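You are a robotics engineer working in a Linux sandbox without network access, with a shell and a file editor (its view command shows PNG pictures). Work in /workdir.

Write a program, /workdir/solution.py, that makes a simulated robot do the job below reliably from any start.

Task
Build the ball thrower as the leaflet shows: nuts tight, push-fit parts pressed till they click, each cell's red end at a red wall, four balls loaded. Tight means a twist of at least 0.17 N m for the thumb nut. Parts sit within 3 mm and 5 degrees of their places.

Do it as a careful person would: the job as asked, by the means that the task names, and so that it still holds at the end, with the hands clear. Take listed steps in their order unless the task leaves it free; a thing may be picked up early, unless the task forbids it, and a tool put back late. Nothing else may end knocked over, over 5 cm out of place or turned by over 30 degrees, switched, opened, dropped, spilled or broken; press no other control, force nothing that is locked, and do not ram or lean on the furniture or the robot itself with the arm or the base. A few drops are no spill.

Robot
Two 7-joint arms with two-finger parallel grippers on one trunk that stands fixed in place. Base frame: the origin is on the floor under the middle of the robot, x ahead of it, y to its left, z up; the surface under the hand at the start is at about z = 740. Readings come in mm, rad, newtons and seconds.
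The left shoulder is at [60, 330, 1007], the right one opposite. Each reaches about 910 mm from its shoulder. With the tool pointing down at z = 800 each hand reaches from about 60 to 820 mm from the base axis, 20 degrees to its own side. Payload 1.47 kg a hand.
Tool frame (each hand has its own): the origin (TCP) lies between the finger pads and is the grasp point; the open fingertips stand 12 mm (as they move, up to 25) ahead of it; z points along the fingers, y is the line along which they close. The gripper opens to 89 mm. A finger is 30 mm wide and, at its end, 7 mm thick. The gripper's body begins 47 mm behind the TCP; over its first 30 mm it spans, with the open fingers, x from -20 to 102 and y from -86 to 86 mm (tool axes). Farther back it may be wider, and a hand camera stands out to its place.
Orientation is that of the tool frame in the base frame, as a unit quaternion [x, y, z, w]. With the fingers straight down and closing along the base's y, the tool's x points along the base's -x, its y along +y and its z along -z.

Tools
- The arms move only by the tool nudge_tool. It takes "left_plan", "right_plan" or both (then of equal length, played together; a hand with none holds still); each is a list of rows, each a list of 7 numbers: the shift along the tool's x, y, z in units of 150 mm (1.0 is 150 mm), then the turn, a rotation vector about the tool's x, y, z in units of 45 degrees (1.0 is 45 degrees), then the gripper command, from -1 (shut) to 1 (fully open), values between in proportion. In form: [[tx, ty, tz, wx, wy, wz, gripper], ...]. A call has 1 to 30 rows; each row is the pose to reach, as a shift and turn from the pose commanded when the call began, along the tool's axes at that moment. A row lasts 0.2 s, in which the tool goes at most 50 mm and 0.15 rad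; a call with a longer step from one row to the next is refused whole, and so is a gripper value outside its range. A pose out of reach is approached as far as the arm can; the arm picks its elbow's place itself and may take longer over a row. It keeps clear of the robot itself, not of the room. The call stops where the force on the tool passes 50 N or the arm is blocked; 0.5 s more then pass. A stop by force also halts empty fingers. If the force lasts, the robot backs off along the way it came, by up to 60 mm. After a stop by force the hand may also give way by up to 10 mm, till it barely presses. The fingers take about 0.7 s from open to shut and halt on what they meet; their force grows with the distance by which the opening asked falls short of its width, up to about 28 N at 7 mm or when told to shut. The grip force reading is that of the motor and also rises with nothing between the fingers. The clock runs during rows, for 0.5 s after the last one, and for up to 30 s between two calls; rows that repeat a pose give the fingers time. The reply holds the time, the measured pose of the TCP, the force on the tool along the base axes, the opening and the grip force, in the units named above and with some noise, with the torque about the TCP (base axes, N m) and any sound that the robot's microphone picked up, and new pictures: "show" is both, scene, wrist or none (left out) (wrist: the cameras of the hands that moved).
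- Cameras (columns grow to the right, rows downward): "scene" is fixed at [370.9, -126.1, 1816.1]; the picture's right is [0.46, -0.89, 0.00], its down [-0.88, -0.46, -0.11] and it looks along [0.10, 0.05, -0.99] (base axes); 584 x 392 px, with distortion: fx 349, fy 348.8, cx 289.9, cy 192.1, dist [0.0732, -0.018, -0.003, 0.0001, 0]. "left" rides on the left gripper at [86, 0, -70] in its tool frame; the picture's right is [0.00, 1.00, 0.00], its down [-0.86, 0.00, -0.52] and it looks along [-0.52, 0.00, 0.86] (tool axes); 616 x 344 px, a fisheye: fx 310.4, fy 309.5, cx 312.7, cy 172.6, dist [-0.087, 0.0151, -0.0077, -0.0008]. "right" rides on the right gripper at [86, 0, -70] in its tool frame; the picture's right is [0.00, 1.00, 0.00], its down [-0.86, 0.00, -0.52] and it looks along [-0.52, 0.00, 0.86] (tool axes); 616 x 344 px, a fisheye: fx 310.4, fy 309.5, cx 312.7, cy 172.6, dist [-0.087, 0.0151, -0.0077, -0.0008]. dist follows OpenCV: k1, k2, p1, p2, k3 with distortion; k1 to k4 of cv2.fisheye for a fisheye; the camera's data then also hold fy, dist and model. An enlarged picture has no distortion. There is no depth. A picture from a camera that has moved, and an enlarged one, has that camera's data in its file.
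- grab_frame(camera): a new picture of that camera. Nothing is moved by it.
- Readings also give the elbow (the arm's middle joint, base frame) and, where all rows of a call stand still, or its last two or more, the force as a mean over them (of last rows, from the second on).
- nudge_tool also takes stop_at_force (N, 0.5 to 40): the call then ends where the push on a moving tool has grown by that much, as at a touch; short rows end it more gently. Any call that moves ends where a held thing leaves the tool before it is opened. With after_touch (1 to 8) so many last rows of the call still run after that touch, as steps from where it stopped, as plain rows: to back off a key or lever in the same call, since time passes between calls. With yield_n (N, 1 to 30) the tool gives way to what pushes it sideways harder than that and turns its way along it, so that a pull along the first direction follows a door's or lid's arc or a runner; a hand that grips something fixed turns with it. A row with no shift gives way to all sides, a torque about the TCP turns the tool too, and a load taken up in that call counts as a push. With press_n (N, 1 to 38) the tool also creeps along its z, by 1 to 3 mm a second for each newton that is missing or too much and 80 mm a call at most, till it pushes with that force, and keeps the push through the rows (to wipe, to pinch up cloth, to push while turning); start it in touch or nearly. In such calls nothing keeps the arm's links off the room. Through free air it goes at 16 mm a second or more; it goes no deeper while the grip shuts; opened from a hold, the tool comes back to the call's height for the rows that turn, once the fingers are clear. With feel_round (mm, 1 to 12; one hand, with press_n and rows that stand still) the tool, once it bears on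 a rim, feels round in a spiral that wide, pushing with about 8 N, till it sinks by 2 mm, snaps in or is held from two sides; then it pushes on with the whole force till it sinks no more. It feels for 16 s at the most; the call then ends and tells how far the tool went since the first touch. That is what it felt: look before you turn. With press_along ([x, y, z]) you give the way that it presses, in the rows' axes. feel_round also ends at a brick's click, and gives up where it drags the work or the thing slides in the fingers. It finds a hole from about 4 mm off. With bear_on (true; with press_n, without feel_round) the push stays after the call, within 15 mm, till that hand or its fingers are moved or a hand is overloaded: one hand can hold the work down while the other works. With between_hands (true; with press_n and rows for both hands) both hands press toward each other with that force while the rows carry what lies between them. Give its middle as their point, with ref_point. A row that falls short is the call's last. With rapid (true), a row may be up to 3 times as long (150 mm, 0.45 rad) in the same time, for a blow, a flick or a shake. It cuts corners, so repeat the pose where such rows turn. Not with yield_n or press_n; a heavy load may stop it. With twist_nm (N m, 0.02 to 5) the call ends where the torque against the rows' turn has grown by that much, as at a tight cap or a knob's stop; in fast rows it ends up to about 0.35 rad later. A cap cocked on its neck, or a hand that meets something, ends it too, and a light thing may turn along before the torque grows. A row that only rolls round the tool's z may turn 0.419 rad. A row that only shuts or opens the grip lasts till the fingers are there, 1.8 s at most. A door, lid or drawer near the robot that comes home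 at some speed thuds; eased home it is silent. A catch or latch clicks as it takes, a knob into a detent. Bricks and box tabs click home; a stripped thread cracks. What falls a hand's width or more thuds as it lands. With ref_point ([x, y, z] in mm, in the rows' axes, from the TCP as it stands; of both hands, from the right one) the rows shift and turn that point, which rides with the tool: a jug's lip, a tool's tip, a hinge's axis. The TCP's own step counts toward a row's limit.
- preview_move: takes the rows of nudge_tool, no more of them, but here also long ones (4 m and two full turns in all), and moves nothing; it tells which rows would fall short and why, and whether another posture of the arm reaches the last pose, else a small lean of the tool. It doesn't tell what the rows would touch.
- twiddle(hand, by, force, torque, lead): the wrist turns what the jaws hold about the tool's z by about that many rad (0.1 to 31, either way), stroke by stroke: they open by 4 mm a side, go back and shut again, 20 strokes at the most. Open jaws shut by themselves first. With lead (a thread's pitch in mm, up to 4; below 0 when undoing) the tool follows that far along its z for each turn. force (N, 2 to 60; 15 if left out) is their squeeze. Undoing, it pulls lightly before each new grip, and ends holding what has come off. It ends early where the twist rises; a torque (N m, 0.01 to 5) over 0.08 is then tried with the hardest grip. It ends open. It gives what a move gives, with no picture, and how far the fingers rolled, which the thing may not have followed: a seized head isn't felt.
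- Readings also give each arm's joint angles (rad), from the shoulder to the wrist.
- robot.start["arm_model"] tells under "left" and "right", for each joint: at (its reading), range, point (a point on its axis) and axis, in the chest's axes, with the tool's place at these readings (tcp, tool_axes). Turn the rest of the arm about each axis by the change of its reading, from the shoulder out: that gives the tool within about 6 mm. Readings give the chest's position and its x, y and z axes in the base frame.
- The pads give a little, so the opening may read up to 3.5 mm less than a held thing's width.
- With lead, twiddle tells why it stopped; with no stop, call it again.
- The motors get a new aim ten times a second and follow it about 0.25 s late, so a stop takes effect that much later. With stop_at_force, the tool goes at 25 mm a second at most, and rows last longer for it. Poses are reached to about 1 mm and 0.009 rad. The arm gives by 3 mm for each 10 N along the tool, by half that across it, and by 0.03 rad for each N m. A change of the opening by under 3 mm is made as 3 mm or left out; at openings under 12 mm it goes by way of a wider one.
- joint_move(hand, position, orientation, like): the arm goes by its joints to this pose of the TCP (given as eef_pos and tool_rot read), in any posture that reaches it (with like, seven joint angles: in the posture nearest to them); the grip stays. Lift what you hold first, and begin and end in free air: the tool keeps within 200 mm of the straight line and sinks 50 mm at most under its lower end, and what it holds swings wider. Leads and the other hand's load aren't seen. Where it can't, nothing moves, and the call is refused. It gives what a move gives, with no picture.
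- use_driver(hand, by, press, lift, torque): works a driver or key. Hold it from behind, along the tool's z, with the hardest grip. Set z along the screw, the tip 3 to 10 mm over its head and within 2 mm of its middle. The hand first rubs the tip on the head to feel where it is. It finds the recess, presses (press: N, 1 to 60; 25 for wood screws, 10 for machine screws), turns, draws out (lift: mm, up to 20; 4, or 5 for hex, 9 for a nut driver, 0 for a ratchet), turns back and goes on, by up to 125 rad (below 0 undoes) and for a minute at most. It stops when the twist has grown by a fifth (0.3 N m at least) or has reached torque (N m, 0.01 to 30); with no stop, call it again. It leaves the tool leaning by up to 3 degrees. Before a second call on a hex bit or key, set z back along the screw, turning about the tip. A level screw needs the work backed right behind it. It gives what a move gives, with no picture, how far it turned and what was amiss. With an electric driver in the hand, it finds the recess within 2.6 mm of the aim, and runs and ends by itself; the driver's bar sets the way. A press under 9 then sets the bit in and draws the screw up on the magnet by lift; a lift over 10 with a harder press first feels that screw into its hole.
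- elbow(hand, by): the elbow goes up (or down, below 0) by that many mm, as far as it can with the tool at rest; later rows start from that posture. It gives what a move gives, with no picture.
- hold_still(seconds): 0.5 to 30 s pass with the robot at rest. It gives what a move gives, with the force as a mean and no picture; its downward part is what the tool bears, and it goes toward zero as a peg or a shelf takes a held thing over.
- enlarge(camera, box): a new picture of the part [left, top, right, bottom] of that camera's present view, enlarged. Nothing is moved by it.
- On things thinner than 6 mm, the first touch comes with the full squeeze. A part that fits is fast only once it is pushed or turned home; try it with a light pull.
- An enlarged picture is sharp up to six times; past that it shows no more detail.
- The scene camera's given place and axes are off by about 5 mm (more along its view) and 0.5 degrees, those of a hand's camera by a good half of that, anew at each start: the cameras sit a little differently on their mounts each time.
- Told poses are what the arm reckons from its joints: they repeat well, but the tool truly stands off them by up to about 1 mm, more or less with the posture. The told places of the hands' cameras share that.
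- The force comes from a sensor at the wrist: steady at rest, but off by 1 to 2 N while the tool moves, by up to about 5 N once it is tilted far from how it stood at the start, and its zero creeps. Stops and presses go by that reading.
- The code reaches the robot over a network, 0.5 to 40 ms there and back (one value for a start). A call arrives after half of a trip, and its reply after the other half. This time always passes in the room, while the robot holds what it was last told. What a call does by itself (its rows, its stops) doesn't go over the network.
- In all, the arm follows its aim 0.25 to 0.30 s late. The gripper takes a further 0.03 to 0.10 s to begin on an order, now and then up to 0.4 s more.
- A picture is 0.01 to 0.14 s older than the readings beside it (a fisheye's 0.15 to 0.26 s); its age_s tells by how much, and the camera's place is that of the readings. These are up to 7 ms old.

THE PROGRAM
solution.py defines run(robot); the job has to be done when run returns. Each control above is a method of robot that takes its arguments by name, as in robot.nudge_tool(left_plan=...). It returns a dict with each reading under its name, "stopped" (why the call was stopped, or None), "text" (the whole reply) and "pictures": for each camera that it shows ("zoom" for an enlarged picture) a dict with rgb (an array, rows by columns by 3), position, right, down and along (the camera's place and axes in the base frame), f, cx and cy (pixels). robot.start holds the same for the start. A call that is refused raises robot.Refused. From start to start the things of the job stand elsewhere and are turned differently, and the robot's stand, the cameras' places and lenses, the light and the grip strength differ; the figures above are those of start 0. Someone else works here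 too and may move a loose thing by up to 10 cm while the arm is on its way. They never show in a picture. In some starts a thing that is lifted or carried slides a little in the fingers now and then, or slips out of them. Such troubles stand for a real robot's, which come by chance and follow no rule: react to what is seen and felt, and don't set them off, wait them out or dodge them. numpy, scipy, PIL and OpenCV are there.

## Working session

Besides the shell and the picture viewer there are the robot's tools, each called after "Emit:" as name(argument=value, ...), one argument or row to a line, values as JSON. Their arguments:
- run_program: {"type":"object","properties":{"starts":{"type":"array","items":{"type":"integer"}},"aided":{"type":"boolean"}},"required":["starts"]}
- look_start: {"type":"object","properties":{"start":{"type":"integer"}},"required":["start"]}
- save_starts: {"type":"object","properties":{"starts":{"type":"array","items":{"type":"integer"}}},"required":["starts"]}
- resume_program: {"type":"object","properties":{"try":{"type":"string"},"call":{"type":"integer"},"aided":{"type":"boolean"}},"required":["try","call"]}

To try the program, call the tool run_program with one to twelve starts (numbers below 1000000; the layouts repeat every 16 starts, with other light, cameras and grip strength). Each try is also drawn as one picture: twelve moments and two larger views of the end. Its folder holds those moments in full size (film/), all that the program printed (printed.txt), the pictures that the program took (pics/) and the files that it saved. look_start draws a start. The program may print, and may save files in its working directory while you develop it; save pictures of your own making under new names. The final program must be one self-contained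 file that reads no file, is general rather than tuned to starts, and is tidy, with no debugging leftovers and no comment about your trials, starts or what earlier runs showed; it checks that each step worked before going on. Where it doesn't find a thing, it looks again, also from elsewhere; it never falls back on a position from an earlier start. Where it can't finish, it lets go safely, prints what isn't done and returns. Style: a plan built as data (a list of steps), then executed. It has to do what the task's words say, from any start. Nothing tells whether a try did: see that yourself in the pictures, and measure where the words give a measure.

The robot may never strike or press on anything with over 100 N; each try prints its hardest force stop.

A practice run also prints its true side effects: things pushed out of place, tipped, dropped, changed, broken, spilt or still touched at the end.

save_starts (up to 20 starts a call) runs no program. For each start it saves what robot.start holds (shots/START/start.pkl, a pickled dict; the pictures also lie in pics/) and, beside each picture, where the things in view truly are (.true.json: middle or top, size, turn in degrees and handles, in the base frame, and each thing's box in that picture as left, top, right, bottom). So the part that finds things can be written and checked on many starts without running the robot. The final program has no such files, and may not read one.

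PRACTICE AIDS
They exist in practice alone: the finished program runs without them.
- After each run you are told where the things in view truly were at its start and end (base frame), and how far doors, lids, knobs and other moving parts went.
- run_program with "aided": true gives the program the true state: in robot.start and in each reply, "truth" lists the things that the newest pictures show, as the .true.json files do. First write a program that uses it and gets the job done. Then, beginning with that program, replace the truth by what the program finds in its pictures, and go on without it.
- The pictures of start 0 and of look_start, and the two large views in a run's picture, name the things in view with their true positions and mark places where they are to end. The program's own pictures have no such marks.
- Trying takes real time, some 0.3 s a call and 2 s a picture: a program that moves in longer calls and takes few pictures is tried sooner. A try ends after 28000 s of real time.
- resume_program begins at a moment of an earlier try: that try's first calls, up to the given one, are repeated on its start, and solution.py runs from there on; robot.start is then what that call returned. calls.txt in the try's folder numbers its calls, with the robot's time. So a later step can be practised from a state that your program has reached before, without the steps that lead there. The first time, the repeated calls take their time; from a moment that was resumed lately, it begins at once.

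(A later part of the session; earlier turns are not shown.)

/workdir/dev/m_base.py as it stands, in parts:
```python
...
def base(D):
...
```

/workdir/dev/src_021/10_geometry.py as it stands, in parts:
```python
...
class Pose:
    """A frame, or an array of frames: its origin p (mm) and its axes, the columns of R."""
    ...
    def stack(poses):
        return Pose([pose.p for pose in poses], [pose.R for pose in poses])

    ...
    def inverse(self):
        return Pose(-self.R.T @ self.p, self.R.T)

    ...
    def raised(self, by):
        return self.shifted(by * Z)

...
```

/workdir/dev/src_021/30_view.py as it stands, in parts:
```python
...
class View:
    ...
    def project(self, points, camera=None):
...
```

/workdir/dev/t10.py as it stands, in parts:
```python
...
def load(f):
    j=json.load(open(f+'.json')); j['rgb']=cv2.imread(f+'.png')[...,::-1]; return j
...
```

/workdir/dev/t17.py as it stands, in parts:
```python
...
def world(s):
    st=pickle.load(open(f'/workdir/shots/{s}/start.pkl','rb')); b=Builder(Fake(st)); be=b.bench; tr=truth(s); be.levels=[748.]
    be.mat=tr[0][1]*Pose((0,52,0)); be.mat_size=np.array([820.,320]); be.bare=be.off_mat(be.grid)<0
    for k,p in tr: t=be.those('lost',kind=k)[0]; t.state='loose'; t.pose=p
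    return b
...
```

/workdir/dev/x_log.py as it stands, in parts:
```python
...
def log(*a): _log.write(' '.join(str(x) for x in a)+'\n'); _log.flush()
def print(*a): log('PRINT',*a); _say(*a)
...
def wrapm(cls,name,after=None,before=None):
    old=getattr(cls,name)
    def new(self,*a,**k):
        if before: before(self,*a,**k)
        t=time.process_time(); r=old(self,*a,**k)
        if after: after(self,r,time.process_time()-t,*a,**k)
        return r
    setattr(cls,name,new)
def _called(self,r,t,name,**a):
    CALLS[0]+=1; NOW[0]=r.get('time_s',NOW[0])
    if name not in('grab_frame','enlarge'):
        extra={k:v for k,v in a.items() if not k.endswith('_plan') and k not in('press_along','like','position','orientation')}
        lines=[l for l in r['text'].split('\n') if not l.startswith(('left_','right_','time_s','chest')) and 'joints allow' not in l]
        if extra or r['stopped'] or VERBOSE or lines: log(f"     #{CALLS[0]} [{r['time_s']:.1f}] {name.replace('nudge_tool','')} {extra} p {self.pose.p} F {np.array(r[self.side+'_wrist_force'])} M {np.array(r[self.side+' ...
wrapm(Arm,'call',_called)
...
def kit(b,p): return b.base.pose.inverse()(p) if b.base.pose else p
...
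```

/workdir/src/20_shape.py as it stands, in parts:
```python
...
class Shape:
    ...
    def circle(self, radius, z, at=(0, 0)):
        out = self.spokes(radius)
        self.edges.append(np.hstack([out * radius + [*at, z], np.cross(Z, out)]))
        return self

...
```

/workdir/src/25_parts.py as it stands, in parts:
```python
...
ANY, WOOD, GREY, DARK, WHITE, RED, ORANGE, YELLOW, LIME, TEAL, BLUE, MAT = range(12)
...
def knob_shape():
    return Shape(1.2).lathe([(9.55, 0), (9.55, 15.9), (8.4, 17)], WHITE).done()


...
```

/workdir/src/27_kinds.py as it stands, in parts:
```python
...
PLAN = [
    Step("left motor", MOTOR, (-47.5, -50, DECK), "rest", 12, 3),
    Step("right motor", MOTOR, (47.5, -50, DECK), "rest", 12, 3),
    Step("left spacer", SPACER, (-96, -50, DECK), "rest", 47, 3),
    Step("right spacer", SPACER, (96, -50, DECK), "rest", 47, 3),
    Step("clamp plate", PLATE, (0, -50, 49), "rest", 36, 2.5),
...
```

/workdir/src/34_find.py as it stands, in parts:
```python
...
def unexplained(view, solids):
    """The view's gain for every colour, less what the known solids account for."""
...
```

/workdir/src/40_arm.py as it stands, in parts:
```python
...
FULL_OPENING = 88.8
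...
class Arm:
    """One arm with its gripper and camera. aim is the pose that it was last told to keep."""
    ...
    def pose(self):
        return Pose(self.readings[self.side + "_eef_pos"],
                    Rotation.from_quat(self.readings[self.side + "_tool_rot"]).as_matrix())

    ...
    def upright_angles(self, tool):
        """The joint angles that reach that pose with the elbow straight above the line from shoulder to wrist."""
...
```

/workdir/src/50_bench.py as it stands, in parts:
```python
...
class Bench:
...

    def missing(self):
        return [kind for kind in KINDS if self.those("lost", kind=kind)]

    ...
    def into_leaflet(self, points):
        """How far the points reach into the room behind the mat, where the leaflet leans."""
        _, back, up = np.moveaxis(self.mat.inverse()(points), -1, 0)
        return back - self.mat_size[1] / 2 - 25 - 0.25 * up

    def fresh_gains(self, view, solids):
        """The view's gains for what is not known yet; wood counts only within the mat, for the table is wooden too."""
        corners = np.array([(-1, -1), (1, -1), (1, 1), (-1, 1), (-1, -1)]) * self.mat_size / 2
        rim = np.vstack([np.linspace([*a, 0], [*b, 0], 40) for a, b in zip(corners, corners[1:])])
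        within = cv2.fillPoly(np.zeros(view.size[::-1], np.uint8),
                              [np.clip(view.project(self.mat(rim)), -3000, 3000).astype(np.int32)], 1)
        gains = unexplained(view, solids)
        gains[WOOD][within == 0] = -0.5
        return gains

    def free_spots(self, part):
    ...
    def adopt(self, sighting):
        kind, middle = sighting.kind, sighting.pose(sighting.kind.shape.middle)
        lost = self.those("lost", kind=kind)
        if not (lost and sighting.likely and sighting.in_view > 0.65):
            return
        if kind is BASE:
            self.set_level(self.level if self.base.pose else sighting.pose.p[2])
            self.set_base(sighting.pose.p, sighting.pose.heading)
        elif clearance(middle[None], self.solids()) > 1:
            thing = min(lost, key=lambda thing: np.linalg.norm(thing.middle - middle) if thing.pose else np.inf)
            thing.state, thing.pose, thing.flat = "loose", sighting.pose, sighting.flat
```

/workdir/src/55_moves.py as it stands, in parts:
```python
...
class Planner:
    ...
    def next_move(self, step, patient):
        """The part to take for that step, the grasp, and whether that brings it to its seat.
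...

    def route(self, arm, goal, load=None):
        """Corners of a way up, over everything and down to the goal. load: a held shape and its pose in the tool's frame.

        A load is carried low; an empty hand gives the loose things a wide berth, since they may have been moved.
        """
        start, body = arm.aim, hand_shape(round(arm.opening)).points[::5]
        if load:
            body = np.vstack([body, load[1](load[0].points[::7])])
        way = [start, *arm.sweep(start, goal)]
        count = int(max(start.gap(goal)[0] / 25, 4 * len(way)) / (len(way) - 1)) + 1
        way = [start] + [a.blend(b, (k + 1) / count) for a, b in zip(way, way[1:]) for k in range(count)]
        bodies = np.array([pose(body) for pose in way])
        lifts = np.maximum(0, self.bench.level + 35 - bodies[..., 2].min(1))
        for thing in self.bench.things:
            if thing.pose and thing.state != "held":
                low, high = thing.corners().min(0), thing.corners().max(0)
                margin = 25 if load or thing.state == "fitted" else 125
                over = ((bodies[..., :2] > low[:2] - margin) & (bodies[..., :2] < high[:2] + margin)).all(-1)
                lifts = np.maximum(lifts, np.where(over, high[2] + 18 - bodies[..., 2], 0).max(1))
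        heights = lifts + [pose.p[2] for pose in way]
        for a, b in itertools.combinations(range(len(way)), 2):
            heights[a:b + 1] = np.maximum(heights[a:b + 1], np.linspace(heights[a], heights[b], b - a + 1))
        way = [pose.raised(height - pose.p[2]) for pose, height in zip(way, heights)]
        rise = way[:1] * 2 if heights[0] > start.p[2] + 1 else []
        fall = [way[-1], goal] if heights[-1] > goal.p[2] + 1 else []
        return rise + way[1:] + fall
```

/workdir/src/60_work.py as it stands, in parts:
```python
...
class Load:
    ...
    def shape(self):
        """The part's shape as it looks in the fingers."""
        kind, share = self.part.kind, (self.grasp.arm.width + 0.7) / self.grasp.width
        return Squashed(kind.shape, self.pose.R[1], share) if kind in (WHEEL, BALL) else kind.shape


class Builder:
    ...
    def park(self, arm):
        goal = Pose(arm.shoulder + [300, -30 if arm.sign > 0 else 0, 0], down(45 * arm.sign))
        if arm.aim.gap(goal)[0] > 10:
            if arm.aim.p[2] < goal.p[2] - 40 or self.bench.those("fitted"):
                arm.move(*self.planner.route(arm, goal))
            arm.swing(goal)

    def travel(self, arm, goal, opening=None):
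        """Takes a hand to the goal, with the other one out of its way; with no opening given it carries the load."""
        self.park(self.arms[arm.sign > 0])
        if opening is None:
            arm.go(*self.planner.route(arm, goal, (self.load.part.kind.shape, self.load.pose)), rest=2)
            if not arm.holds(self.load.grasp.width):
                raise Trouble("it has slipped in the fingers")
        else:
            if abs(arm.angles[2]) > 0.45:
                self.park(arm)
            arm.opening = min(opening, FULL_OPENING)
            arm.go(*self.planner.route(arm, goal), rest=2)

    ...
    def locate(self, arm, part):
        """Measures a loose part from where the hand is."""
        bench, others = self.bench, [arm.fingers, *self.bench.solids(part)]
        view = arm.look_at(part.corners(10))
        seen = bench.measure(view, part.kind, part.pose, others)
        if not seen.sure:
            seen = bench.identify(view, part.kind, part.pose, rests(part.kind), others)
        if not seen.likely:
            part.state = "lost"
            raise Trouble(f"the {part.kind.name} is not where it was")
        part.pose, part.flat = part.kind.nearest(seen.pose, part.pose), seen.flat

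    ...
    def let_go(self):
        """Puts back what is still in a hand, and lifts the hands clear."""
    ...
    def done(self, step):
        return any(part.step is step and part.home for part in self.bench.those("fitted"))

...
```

View /tmp/o.png

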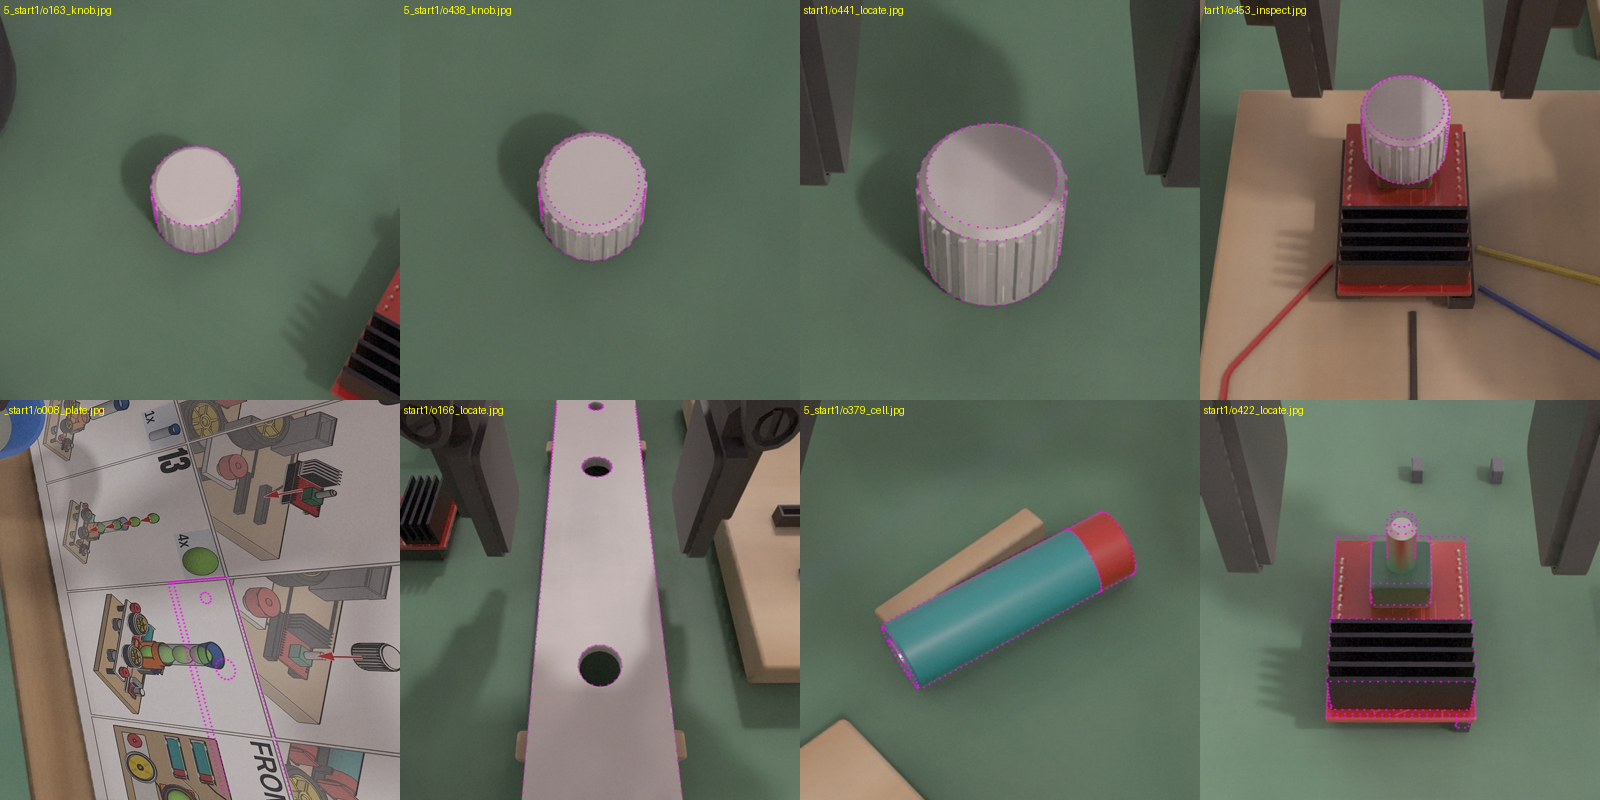

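```bash
cd /workdir; cp -r src dev/src_025; python3 - <<'E'
def sub(p,a,b):
    s=open(p).read(); assert a in s,(p,a); open(p,'w').write(s.replace(a,b))
sub('src/25_parts.py',"(8.4, 17)], WHITE).done()","(8.4, 17)], WHITE).circle(3.3, 0).done()")
sub('src/50_bench.py','''        """The view's gains for what is not known yet; wood counts only within the mat, for the table is wooden too."""
        corners = np.array([(-1, -1), (1, -1), (1, 1), (-1, 1), (-1, -1)]) * self.mat_size / 2
        rim = np.vstack([np.linspace([*a, 0], [*b, 0], 40) for a, b in zip(corners, corners[1:])])
        within = cv2.fillPoly(np.zeros(view.size[::-1], np.uint8),
                              [np.clip(view.project(self.mat(rim)), -3000, 3000).astype(np.int32)], 1)
        gains = unexplained(view, solids)
        gains[WOOD][within == 0] = -0.5
        return gains
''','''        """The view's gains for what is not known yet, without the table's wood and the leaflet's white."""
        gains = unexplained(view, solids)
        for colour, (sides, back) in ((WOOD, (0, 0)), (WHITE, (200, 22))):
            (left, front), (right, rear) = -self.mat_size / 2 - sides, self.mat_size / 2 + (sides, back)
            corners = [(left, front, 0), (right, front, 0), (right, rear, 0), (left, rear, 0)]
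            rim = np.vstack([np.linspace(a, b, 40) for a, b in zip(corners, corners[1:] + corners[:1])])
            within = cv2.fillPoly(np.zeros(view.size[::-1], np.uint8),
                                  [np.clip(view.project(self.mat(rim)), -3000, 3000).astype(np.int32)], 1)
            gains[colour][within == 0] = -0.5
        return gains
''')
sub('src/50_bench.py',"if not (lost and sighting.likely and sighting.in_view > 0.65):","if not (lost and sighting.likely and sighting.in_view > 0.65 and self.into_leaflet(middle) < 20):")
sub('src/55_moves.py','''        lifts = np.maximum(0, self.bench.level + 35 - bodies[..., 2].min(1))
''','''        lifts = self.bench.level + 25 - bodies[..., 2].min(1)
        resting_height = [0, -1] if load else slice(None)
        lifts[resting_height] = np.maximum(lifts[resting_height], 0)
''')
s=open('src/55_moves.py').read()
print(s[s.index('    def route'):])
E
```

```text
    def route(self, arm, goal, load=None):
        """Corners of a way up, over everything and down to the goal. load: a held shape and its pose in the tool's frame.

        A load is carried low; an empty hand gives the loose things a wide berth, since they may have been moved.
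        """
        start, body = arm.aim, hand_shape(round(arm.opening)).points[::5]
        if load:
            body = np.vstack([body, load[1](load[0].points[::7])])
        way = [start, *arm.sweep(start, goal)]
        count = int(max(start.gap(goal)[0] / 25, 4 * len(way)) / (len(way) - 1)) + 1
        way = [start] + [a.blend(b, (k + 1) / count) for a, b in zip(way, way[1:]) for k in range(count)]
        bodies = np.array([pose(body) for pose in way])
        lifts = self.bench.level + 25 - bodies[..., 2].min(1)
        resting_height = [0, -1] if load else slice(None)
        lifts[resting_height] = np.maximum(lifts[resting_height], 0)
        for thing in self.bench.things:
            if thing.pose and thing.state != "held":
                low, high = thing.corners().min(0), thing.corners().max(0)
                margin = 25 if load or thing.state == "fitted" else 125
                over = ((bodies[..., :2] > low[:2] - margin) & (bodies[..., :2] < high[:2] + margin)).all(-1)
                lifts = np.maximum(lifts, np.where(over, high[2] + 18 - bodies[..., 2], 0).max(1))
        heights = lifts + [pose.p[2] for pose in way]
        for a, b in itertools.combinations(range(len(way)), 2):
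            heights[a:b + 1] = np.maximum(heights[a:b + 1], np.linspace(heights[a], heights[b], b - a + 1))
        way = [pose.raised(height - pose.p[2]) for pose, height in zip(way, heights)]
        rise = way[:1] * 2 if heights[0] > start.p[2] + 1 else []
        fall = [way[-1], goal] if heights[-1] > goal.p[2] + 1 else []
        return rise + way[1:] + fall
```

```bash
cd /workdir; python3 - <<'E'
def sub(p,a,b):
    s=open(p).read(); assert a in s,(p,a); open(p,'w').write(s.replace(a,b))
sub('src/55_moves.py','''        resting_height = [0, -1] if load else slice(None)
        lifts[resting_height] = np.maximum(lifts[resting_height], 0)
''','''        lifts[[0, -1]] = np.maximum(lifts[[0, -1]], 0)
''')
sub('src/55_moves.py','''        heights = lifts + [pose.p[2] for pose in way]
        for a, b in itertools.combinations(range(len(way)), 2):
            heights[a:b + 1] = np.maximum(heights[a:b + 1], np.linspace(heights[a], heights[b], b - a + 1))
''','''        places = Pose.stack(way).p
        apart = np.linalg.norm(places[:, None, :2] - places[:, :2], axis=-1)
        if load:
            heights = (places[:, 2] + lifts - 1.5 * apart).max(1)
        else:
            heights = (places[:, 2] + np.maximum(lifts, 0) - 0.5 * apart).max(1)
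''')
sub('src/60_work.py',"(self.load.part.kind.shape, self.load.pose)), rest=2)","(self.load.part.kind.shape, self.load.pose)), pace=26, rest=2)")
E
cat > dev/x_drop.py <<'E'
# practice only: opens the fingers on the way, to test the recovery
DROP=dict(armed=None,done=set(),step=None); RNG=np.random.default_rng(int(time.time()*1000)%100000); DROPS=range(20); SCREW=False
_call=Arm.call
def _dcall(self,name,**a):
    key=self.side+'_plan'
    if DROP['armed'] is not None and name=='nudge_tool':
        rows=np.array(a[key]); far=np.cumsum(np.linalg.norm(np.diff(np.vstack([np.zeros(3),rows[:,:3]*150]),axis=0),axis=1))
        k=int(np.searchsorted(far,min(DROP['armed'],far[-1]-15))); DROP['armed']=None
        rows[max(0,k-1):,6]=min(1,2*(self.width+22)/FULL_OPENING-1); rows=rows[:k+3]
        r=_call(self,name,**{key:rows.tolist()}); log('  DROPPED at',kit(BENCH[0],self.pose.p),'after',far[k].round())
        self.aim=self.pose; _call(self,name,**{key:[[0,0,-0.12,0,0,0,rows[-1,6]]]}); r=_call(self,name,**{key:[[0,0,0,0,0,0,-1]]})
        return {**r,'stopped':'dropped for the test'}
    return _call(self,name,**a)
Arm.call=_dcall
BENCH=[None]
_travel=Builder.travel
def _dtravel(self,arm,goal,opening=None):
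    BENCH[0]=self.bench
    if opening is None and DROP['step'] in DROPS and DROP['step'] not in DROP['done']:
        self.park(self.arms[arm.sign>0]); DROP['done'].add(DROP['step']); DROP['armed']=RNG.uniform(50,260)
    _travel(self,arm,goal,opening)
Builder.travel=_dtravel
_co=Builder.carry_out
def _dco(self,step):
    DROP['step']=PLAN.index(step)
    try: _co(self,step)
    except DeadEnd as e:
        log('FAILED',step.name,e)
        try: self.let_go()
        except Trouble as e: log(e)
Builder.carry_out=_dco
_sh=Builder.screw_home
def _dsh(self,part):
    if SCREW: return _sh(self,part)
    part.home=True
Builder.screw_home=_dsh
def _truth(self,r,t,view,kind,guess,turns,others):
    T=ARMS[0].get('truth') if ARMS[0] else None
    if T and self.base.pose:
        T=T['things'] if isinstance(T,dict) and 'things' in T else T
        try:
            m=r.pose(kind.shape.middle); c=[(np.linalg.norm(np.array(x['centre'])-m),x) for x in T if kind.name.split()[-1] in x['name']]
            if c: d,x=min(c,key=lambda c:c[0]); log(f"      truth: off {d:.1f} size {x.get('size')}")
        except Exception as e: log('truth?',e,str(T)[:300])
ARMS=[None]
wrapm(Bench,'identify',_truth)
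wrapm(Builder,'survey',None,lambda self:ARMS.__setitem__(0,self.arms[0].readings))
CAP=3300
E
./build.sh dev/x_log.py dev/x_run.py dev/x_drop.py; export OMP_NUM_THREADS=1; python3 - <<'E'
import sys; sys.argv=['z']
exec(open('/workdir/dev/t17.py').read())
b=world(2); be=b.bench
for step in (PLAN[0],PLAN[9],PLAN[16]):
    part,g,direct=b.planner.next_move(step,False); arm=g.arm; arm.aim=g.source*g.hold; arm.opening=0; part.state='held'
    arm.readings[arm.side+'_joint angles']=arm.upright_angles(arm.aim)
    w=b.planner.route(arm,g.target.raised(step.entry+9)*g.hold,(part.kind.shape,g.hold.inverse()))
    print(step.name,(np.array([(p*g.hold.inverse()).p[2] for p in w])-748).round()); part.state='loose'
    arm.opening=88; w=b.planner.route(arm,g.target.raised(step.entry+9)*g.hold); print((np.array([(p*g.hold.inverse()).p[2] for p in w])-748).round())
E
```

```text
2168 solution.py
left motor [61. 61. 83. 83. 83. 83. 83. 83. 83. 83. 83. 83. 39.]
[110. 110. 110. 110. 110. 110. 110. 106.  98.  91.  90.  90.  39.]
front cell [31. 31. 58. 58. 58. 58. 58. 58. 92. 92. 92. 92. 92. 92. 92. 92. 92. 92. 92. 92. 55.]
[ 41.  41.  50.  62.  74.  76.  76.  76.  82.  94. 106. 118. 130. 130. 130. 130. 130. 130. 130. 130.  55.]
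first ball [ 47.  47.  76.  78.  97. 126. 137. 137. 137. 137. 141. 154. 168. 181. 194. 208. 221. 235. 248.]
[113. 113. 113. 122. 132. 133. 133. 141. 151. 161. 170. 180. 190. 200. 209. 219. 229. 238. 248.]
```

```bash
cd /workdir; python3 - <<'E'
def sub(p,a,b):
    s=open(p).read(); assert a in s,(p,a); open(p,'w').write(s.replace(a,b))
sub('src/50_bench.py','''    def missing(self):
''','''    def skyline(self, points, berth):
        """The height of the highest thing within 28 mm of each point's place, or of a loose thing within berth."""
        def cells(points):
            index = np.clip(((points[..., 1::-1] - self.floor[0, 0, ::-1]) / 4 + 0.5).astype(int), 0, np.subtract(self.bare.shape, 1))
            return index[..., 0], index[..., 1]

        heights = np.full(points.shape[:-1], self.level + 8)
        for thing in self.things:
            if thing.pose and thing.state != "held":
                skin, tops = thing.pose(thing.kind.shape.points), np.zeros(self.bare.shape, np.float32)
                np.maximum.at(tops, cells(skin), skin[:, 2])
                width = 2 * ((28 if thing.state == "fitted" else berth) // 4) + 1
                heights = np.maximum(heights, cv2.dilate(tops, np.ones((width, width)))[cells(points)])
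        return heights

    def missing(self):
''')
s=open('src/55_moves.py').read()
a=s.index("        lifts = self.bench.level + 25"); b=s.index("        way = [pose.raised(height")
s=s[:a]+'''        places = Pose.stack(way).p
        least = places[:, 2] + (self.bench.skyline(bodies, 28 if load else 124) + 17 - bodies[..., 2]).max(1)
        kept = [0, -1] if load else slice(None)
        least[kept] = np.maximum(least, places[:, 2])[kept]
        apart = np.linalg.norm(places[:, None, :2] - places[:, :2], axis=-1)
        heights = (least - (1.5 if load else 0.5) * apart).max(1)
'''+s[b:]
open('src/55_moves.py','w').write(s)
E
./build.sh dev/x_log.py dev/x_run.py dev/x_drop.py; export OMP_NUM_THREADS=1; cat > dev/t23.py <<'E'
import sys; sys.argv=['z']
exec(open('/workdir/dev/t17.py').read())
b=world(2); be=b.bench
for step in (PLAN[0],PLAN[9],PLAN[16]):
    part,g,direct=b.planner.next_move(step,False); arm=g.arm; arm.aim=g.source*g.hold; arm.opening=0; part.state='held'
    arm.readings[arm.side+'_joint angles']=arm.upright_angles(arm.aim); t=time.time()
    w=b.planner.route(arm,g.target.raised(step.entry+9)*g.hold,(part.kind.shape,g.hold.inverse()))
    print(step.name,(np.array([(p*g.hold.inverse()).p[2] for p in w])-748).round(),time.time()-t); part.state='loose'
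    arm.opening=88; w=b.planner.route(arm,g.target.raised(step.entry+9)*g.hold); print((np.array([(p*g.hold.inverse()).p[2] for p in w])-748).round())
E
python3 dev/t23.py
```

```text
2175 solution.py
left motor [53. 53. 46. 60. 82. 82. 82. 82. 82. 82. 60. 60. 39.] 0.01706528663635254
[109. 109. 109. 109. 109. 109. 109. 105.  97.  90.  85.  85.  39.]
front cell [31. 31. 57. 57. 57. 57. 57. 57. 55. 91. 91. 90. 85. 55. 62. 63. 63. 63. 63. 63. 55.] 0.017166614532470703
[ 40.  40.  40.  49.  61.  73.  75.  75.  81.  93. 105. 117. 129. 129. 129. 129. 129. 129. 129. 129.  55.]
first ball [ 44.  44.  70.  77. 102. 131. 136. 136. 136. 136. 136. 136. 131. 103. 132. 161. 190. 219. 248.] 0.016957521438598633
[112. 112. 112. 121. 131. 132. 132. 141. 151. 161. 170. 180. 190. 200. 209. 219. 229. 238. 248.]
```

Emit:
run_program(
  starts=[2,7],
  aided=true,
)

```text
start 2: the program ran to its end; ended at 1809 s after 801 calls; force stops 0; side effects: none; picture: runs/026_start2/film.png
truly, at the start (base frame, mm): thrower base middle [520.0, 28.0, 781.0], turned -91.0 degrees; clamp plate middle [550.0, -143.0, 760.0], turned -1.0 degrees; motor middle [529.0, 198.0, 781.0], turned -91.0 degrees; spacer middle [464.0, 200.0, 764.0], turned -91.0 degrees; motor middle [531.0, 258.0, 781.0], turned -91.0 degrees; spacer middle [466.0, 255.0, 764.0], turned -91.0 degrees; practice ball middle [613.0, 346.0, 768.0], turned -91.0 degrees; practice ball middle [611.0, 276.0, 768.0], turned -91.0 degrees; practice ball middle [683.0, 344.0, 768.0], turned -91.0 degrees; practice ball middle [681.0, 274.0, 768.0], turned -91.0 degrees; thumb nut middle [473.0, 320.0, 755.0], turned -91.0 degrees; flywheel middle [668.0, -221.0, 759.0], turned -91.0 degrees; lithium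 cell middle [456.0, -300.0, 757.0], turned -91.0 degrees; thumb nut middle [474.0, 380.0, 755.0], turned -91.0 degrees; flywheel middle [666.0, -311.0, 759.0], turned -91.0 degrees; lithium cell middle [511.0, -302.0, 757.0], turned -91.0 degrees
truly, at the end (base frame, mm): thrower base middle [519.0, 79.0, 781.0], turned -76.0 degrees; clamp plate middle [543.0, -127.0, 760.0], turned 9.0 degrees; motor middle [460.0, 113.0, 799.0], turned -62.0 degrees; spacer middle [484.0, 139.0, 773.0], turned -34.0 degrees; motor middle [482.0, 20.0, 799.0], turned -87.0 degrees; spacer middle [448.0, 160.0, 782.0], turned -97.0 degrees; practice ball middle [614.0, 347.0, 768.0], turned -92.0 degrees; practice ball middle [612.0, 277.0, 768.0], turned -92.0 degrees; practice ball middle [684.0, 345.0, 768.0], turned -92.0 degrees; practice ball middle [682.0, 275.0, 768.0], turned -92.0 degrees; thumb nut middle [494.0, -26.0, 816.0], turned -165.0 degrees; flywheel middle [460.0, 113.0, 826.0], turned 25.0 degrees; lithium cell middle [516.0, 158.0, 777.0], turned -76.0 degrees; thumb nut middle [448.0, 160.0, 816.0], turned -101.0 degrees; flywheel middle [482.0, 20.0, 826.0], turned 2.0 degrees; lithium cell middle [555.0, 168.0, 777.0], turned -76.0 degrees
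ither hand can take the spacer to its seat
clamp plate: the left hand did not arrive (dropped for the test)
clamp plate: neither hand can take the clamp plate to its seat
clamp plate: neither hand can take the clamp plate to its seat
clamp plate: neither hand can take the clamp plate to its seat
clamp plate: neither hand can take the clamp plate to its seat
clamp plate: neither hand can take the clamp plate to its seat
clamp plate: neither hand can take the clamp plate to its seat
clamp plate: neither hand can take the clamp plate to its seat
clamp plate: neither hand can take the clamp plate to its seat
clamp plate: neither hand can take the clamp plate to its seat
clamp plate: neither hand can take the clamp plate to its seat
clamp plate: neither hand can take the clamp plate to its seat
clamp plate: neither hand can take the clamp plate to its seat
clamp plate: neither hand can take the clamp plate to its seat
left thumb nut: the left hand did not arrive (dropped for the test)
right thumb nut: the left hand did not arrive (dropped for the test)
left flywheel: the right hand did not arrive (dropped for the test)
right flywheel: the right hand did not arrive (dropped for the test)
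front cell: the right hand did not arrive (dropped for the test)
back cell: the left hand did not arrive (dropped for the test)
back cell: the left hand did not arrive (out of reach)
back cell: the left hand did not arrive (out of reach)
control board: the right hand did not arrive (dropped for the test)
knob: the right hand did not arrive (dropped for the test)
servo: neither hand can take the servo to its seat
servo: neither hand can take the servo to its seat
servo: neither hand can take the servo to its seat
servo: neither hand can take the servo to its seat
servo: neither hand can take the servo to its seat
servo: neither hand can take the servo to its seat
servo: neither hand can take the servo to its seat
servo: neither hand can take the servo to its seat
servo: neither hand can take the servo to its seat
servo: neither hand can take the servo to its seat
servo: neither hand can take the servo to its seat
servo: neither hand can take the servo to its seat
servo: neither hand can take the servo to its seat
servo: neither hand can take the servo to its seat
feeder: the left hand did not arrive (dropped for the test)
tube: the left hand did not arrive (dropped for the test)
tube: the right hand did not arrive (out of reach)
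tube: the right hand did not arrive (out of reach)

start 7: the program ran to its end; ended at 1998 s after 1095 calls; force stops 0; side effects: mk cell0 on the floor; picture: runs/026_start7/film.png
truly, at the start (base frame, mm): thrower base middle [613.0, 21.0, 781.0], turned -94.0 degrees; clamp plate middle [637.0, -151.0, 760.0], turned -4.0 degrees; motor middle [628.0, 190.0, 781.0], turned -94.0 degrees; spacer middle [563.0, 195.0, 764.0], turned -94.0 degrees; motor middle [632.0, 250.0, 781.0], turned -94.0 degrees; spacer middle [567.0, 249.0, 764.0], turned -94.0 degrees; practice ball middle [717.0, 335.0, 768.0], turned -94.0 degrees; practice ball middle [713.0, 265.0, 768.0], turned -94.0 degrees; practice ball middle [787.0, 331.0, 768.0], turned -94.0 degrees; practice ball middle [783.0, 261.0, 768.0], turned -94.0 degrees; thumb nut middle [576.0, 314.0, 755.0], turned -94.0 degrees; flywheel middle [752.0, -233.0, 759.0], turned -94.0 degrees; lithium cell middle [537.0, -305.0, 757.0], turned -94.0 degrees; thumb nut middle [580.0, 374.0, 755.0], turned -94.0 degrees; flywheel middle [746.0, -323.0, 759.0], turned -94.0 degrees; lithium cell middle [592.0, -308.0, 757.0], turned -94.0 degrees
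truly, at the end (base frame, mm): thrower base middle [611.0, 21.0, 781.0], turned -94.0 degrees; clamp plate middle [561.0, 24.0, 800.0], turned 86.0 degrees; motor middle [650.0, 162.0, 760.0], turned -94.0 degrees; spacer middle [568.0, 120.0, 782.0], turned -162.0 degrees; motor middle [565.0, 72.0, 799.0], turned -131.0 degrees; spacer middle [555.0, -71.0, 782.0], turned -141.0 degrees; practice ball middle [717.0, 335.0, 768.0], turned -94.0 degrees; practice ball middle [713.0, 265.0, 768.0], turned -94.0 degrees; practice ball middle [787.0, 331.0, 768.0], turned -94.0 degrees; practice ball middle [783.0, 261.0, 768.0], turned -94.0 degrees; thumb nut middle [569.0, 122.0, 831.0], turned -114.0 degrees; flywheel middle [565.0, 72.0, 826.0], turned 8.0 degrees; lithium cell middle [34.0, -289.0, 9.0], turned -89.0 degrees; thumb nut middle [568.0, 120.0, 816.0], turned -122.0 degrees; flywheel middle [555.0, -25.0, 813.0], turned 68.0 degrees; lithium cell middle [633.0, 98.0, 777.0], turned -95.0 degrees
 its seat
right motor: neither hand can take the motor to its seat
right motor: neither hand can take the motor to its seat
right motor: neither hand can take the motor to its seat
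right motor: neither hand can take the motor to its seat
right motor: neither hand can take the motor to its seat
left spacer: the left hand did not arrive (dropped for the test)
right spacer: the left hand did not arrive (dropped for the test)
clamp plate: the right hand did not arrive (dropped for the test)
left thumb nut: the left hand did not arrive (dropped for the test)
right thumb nut: the fingers met something on their way to the thumb nut
right thumb nut: the left hand did not arrive (dropped for the test)
left flywheel: the right hand did not arrive (dropped for the test)
right flywheel: the flywheel is not where it was
right flywheel: the right hand did not arrive (dropped for the test)
right flywheel: it is not in its seat
right flywheel: it is not in its seat
right flywheel: it is not in its seat
right flywheel: it is not in its seat
right flywheel: it is not in its seat
right flywheel: it is not in its seat
right flywheel: it is not in its seat
right flywheel: it is not in its seat
right flywheel: it is not in its seat
right flywheel: it is not in its seat
right flywheel: it is not in its seat
right flywheel: it is not in its seat
front cell: the left hand did not arrive (dropped for the test)
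control board: the right hand did not arrive (dropped for the test)
knob: the right hand did not arrive (dropped for the test)
knob: neither hand can take the knob to its seat
knob: neither hand can take the knob to its seat
knob: neither hand can take the knob to its seat
knob: neither hand can take the knob to its seat
knob: neither hand can take the knob to its seat
knob: neither hand can take the knob to its seat
knob: neither hand can take the knob to its seat
knob: neither hand can take the knob to its seat
knob: neither hand can take the knob to its seat
knob: neither hand can take the knob to its seat
knob: neither hand can take the knob to its seat
knob: neither hand can take the knob to its seat
knob: neither hand can take the knob to its seat
servo: the right hand did not arrive (dropped for the test)
feeder: the left hand did not arrive (dropped for the test)
tube: the left hand did not arrive (dropped for the test)
tube: the left hand did not arrive (out of reach)
tube: the left hand did not arrive (out of reach)
tube: the left hand did not arrive (out of reach)
```

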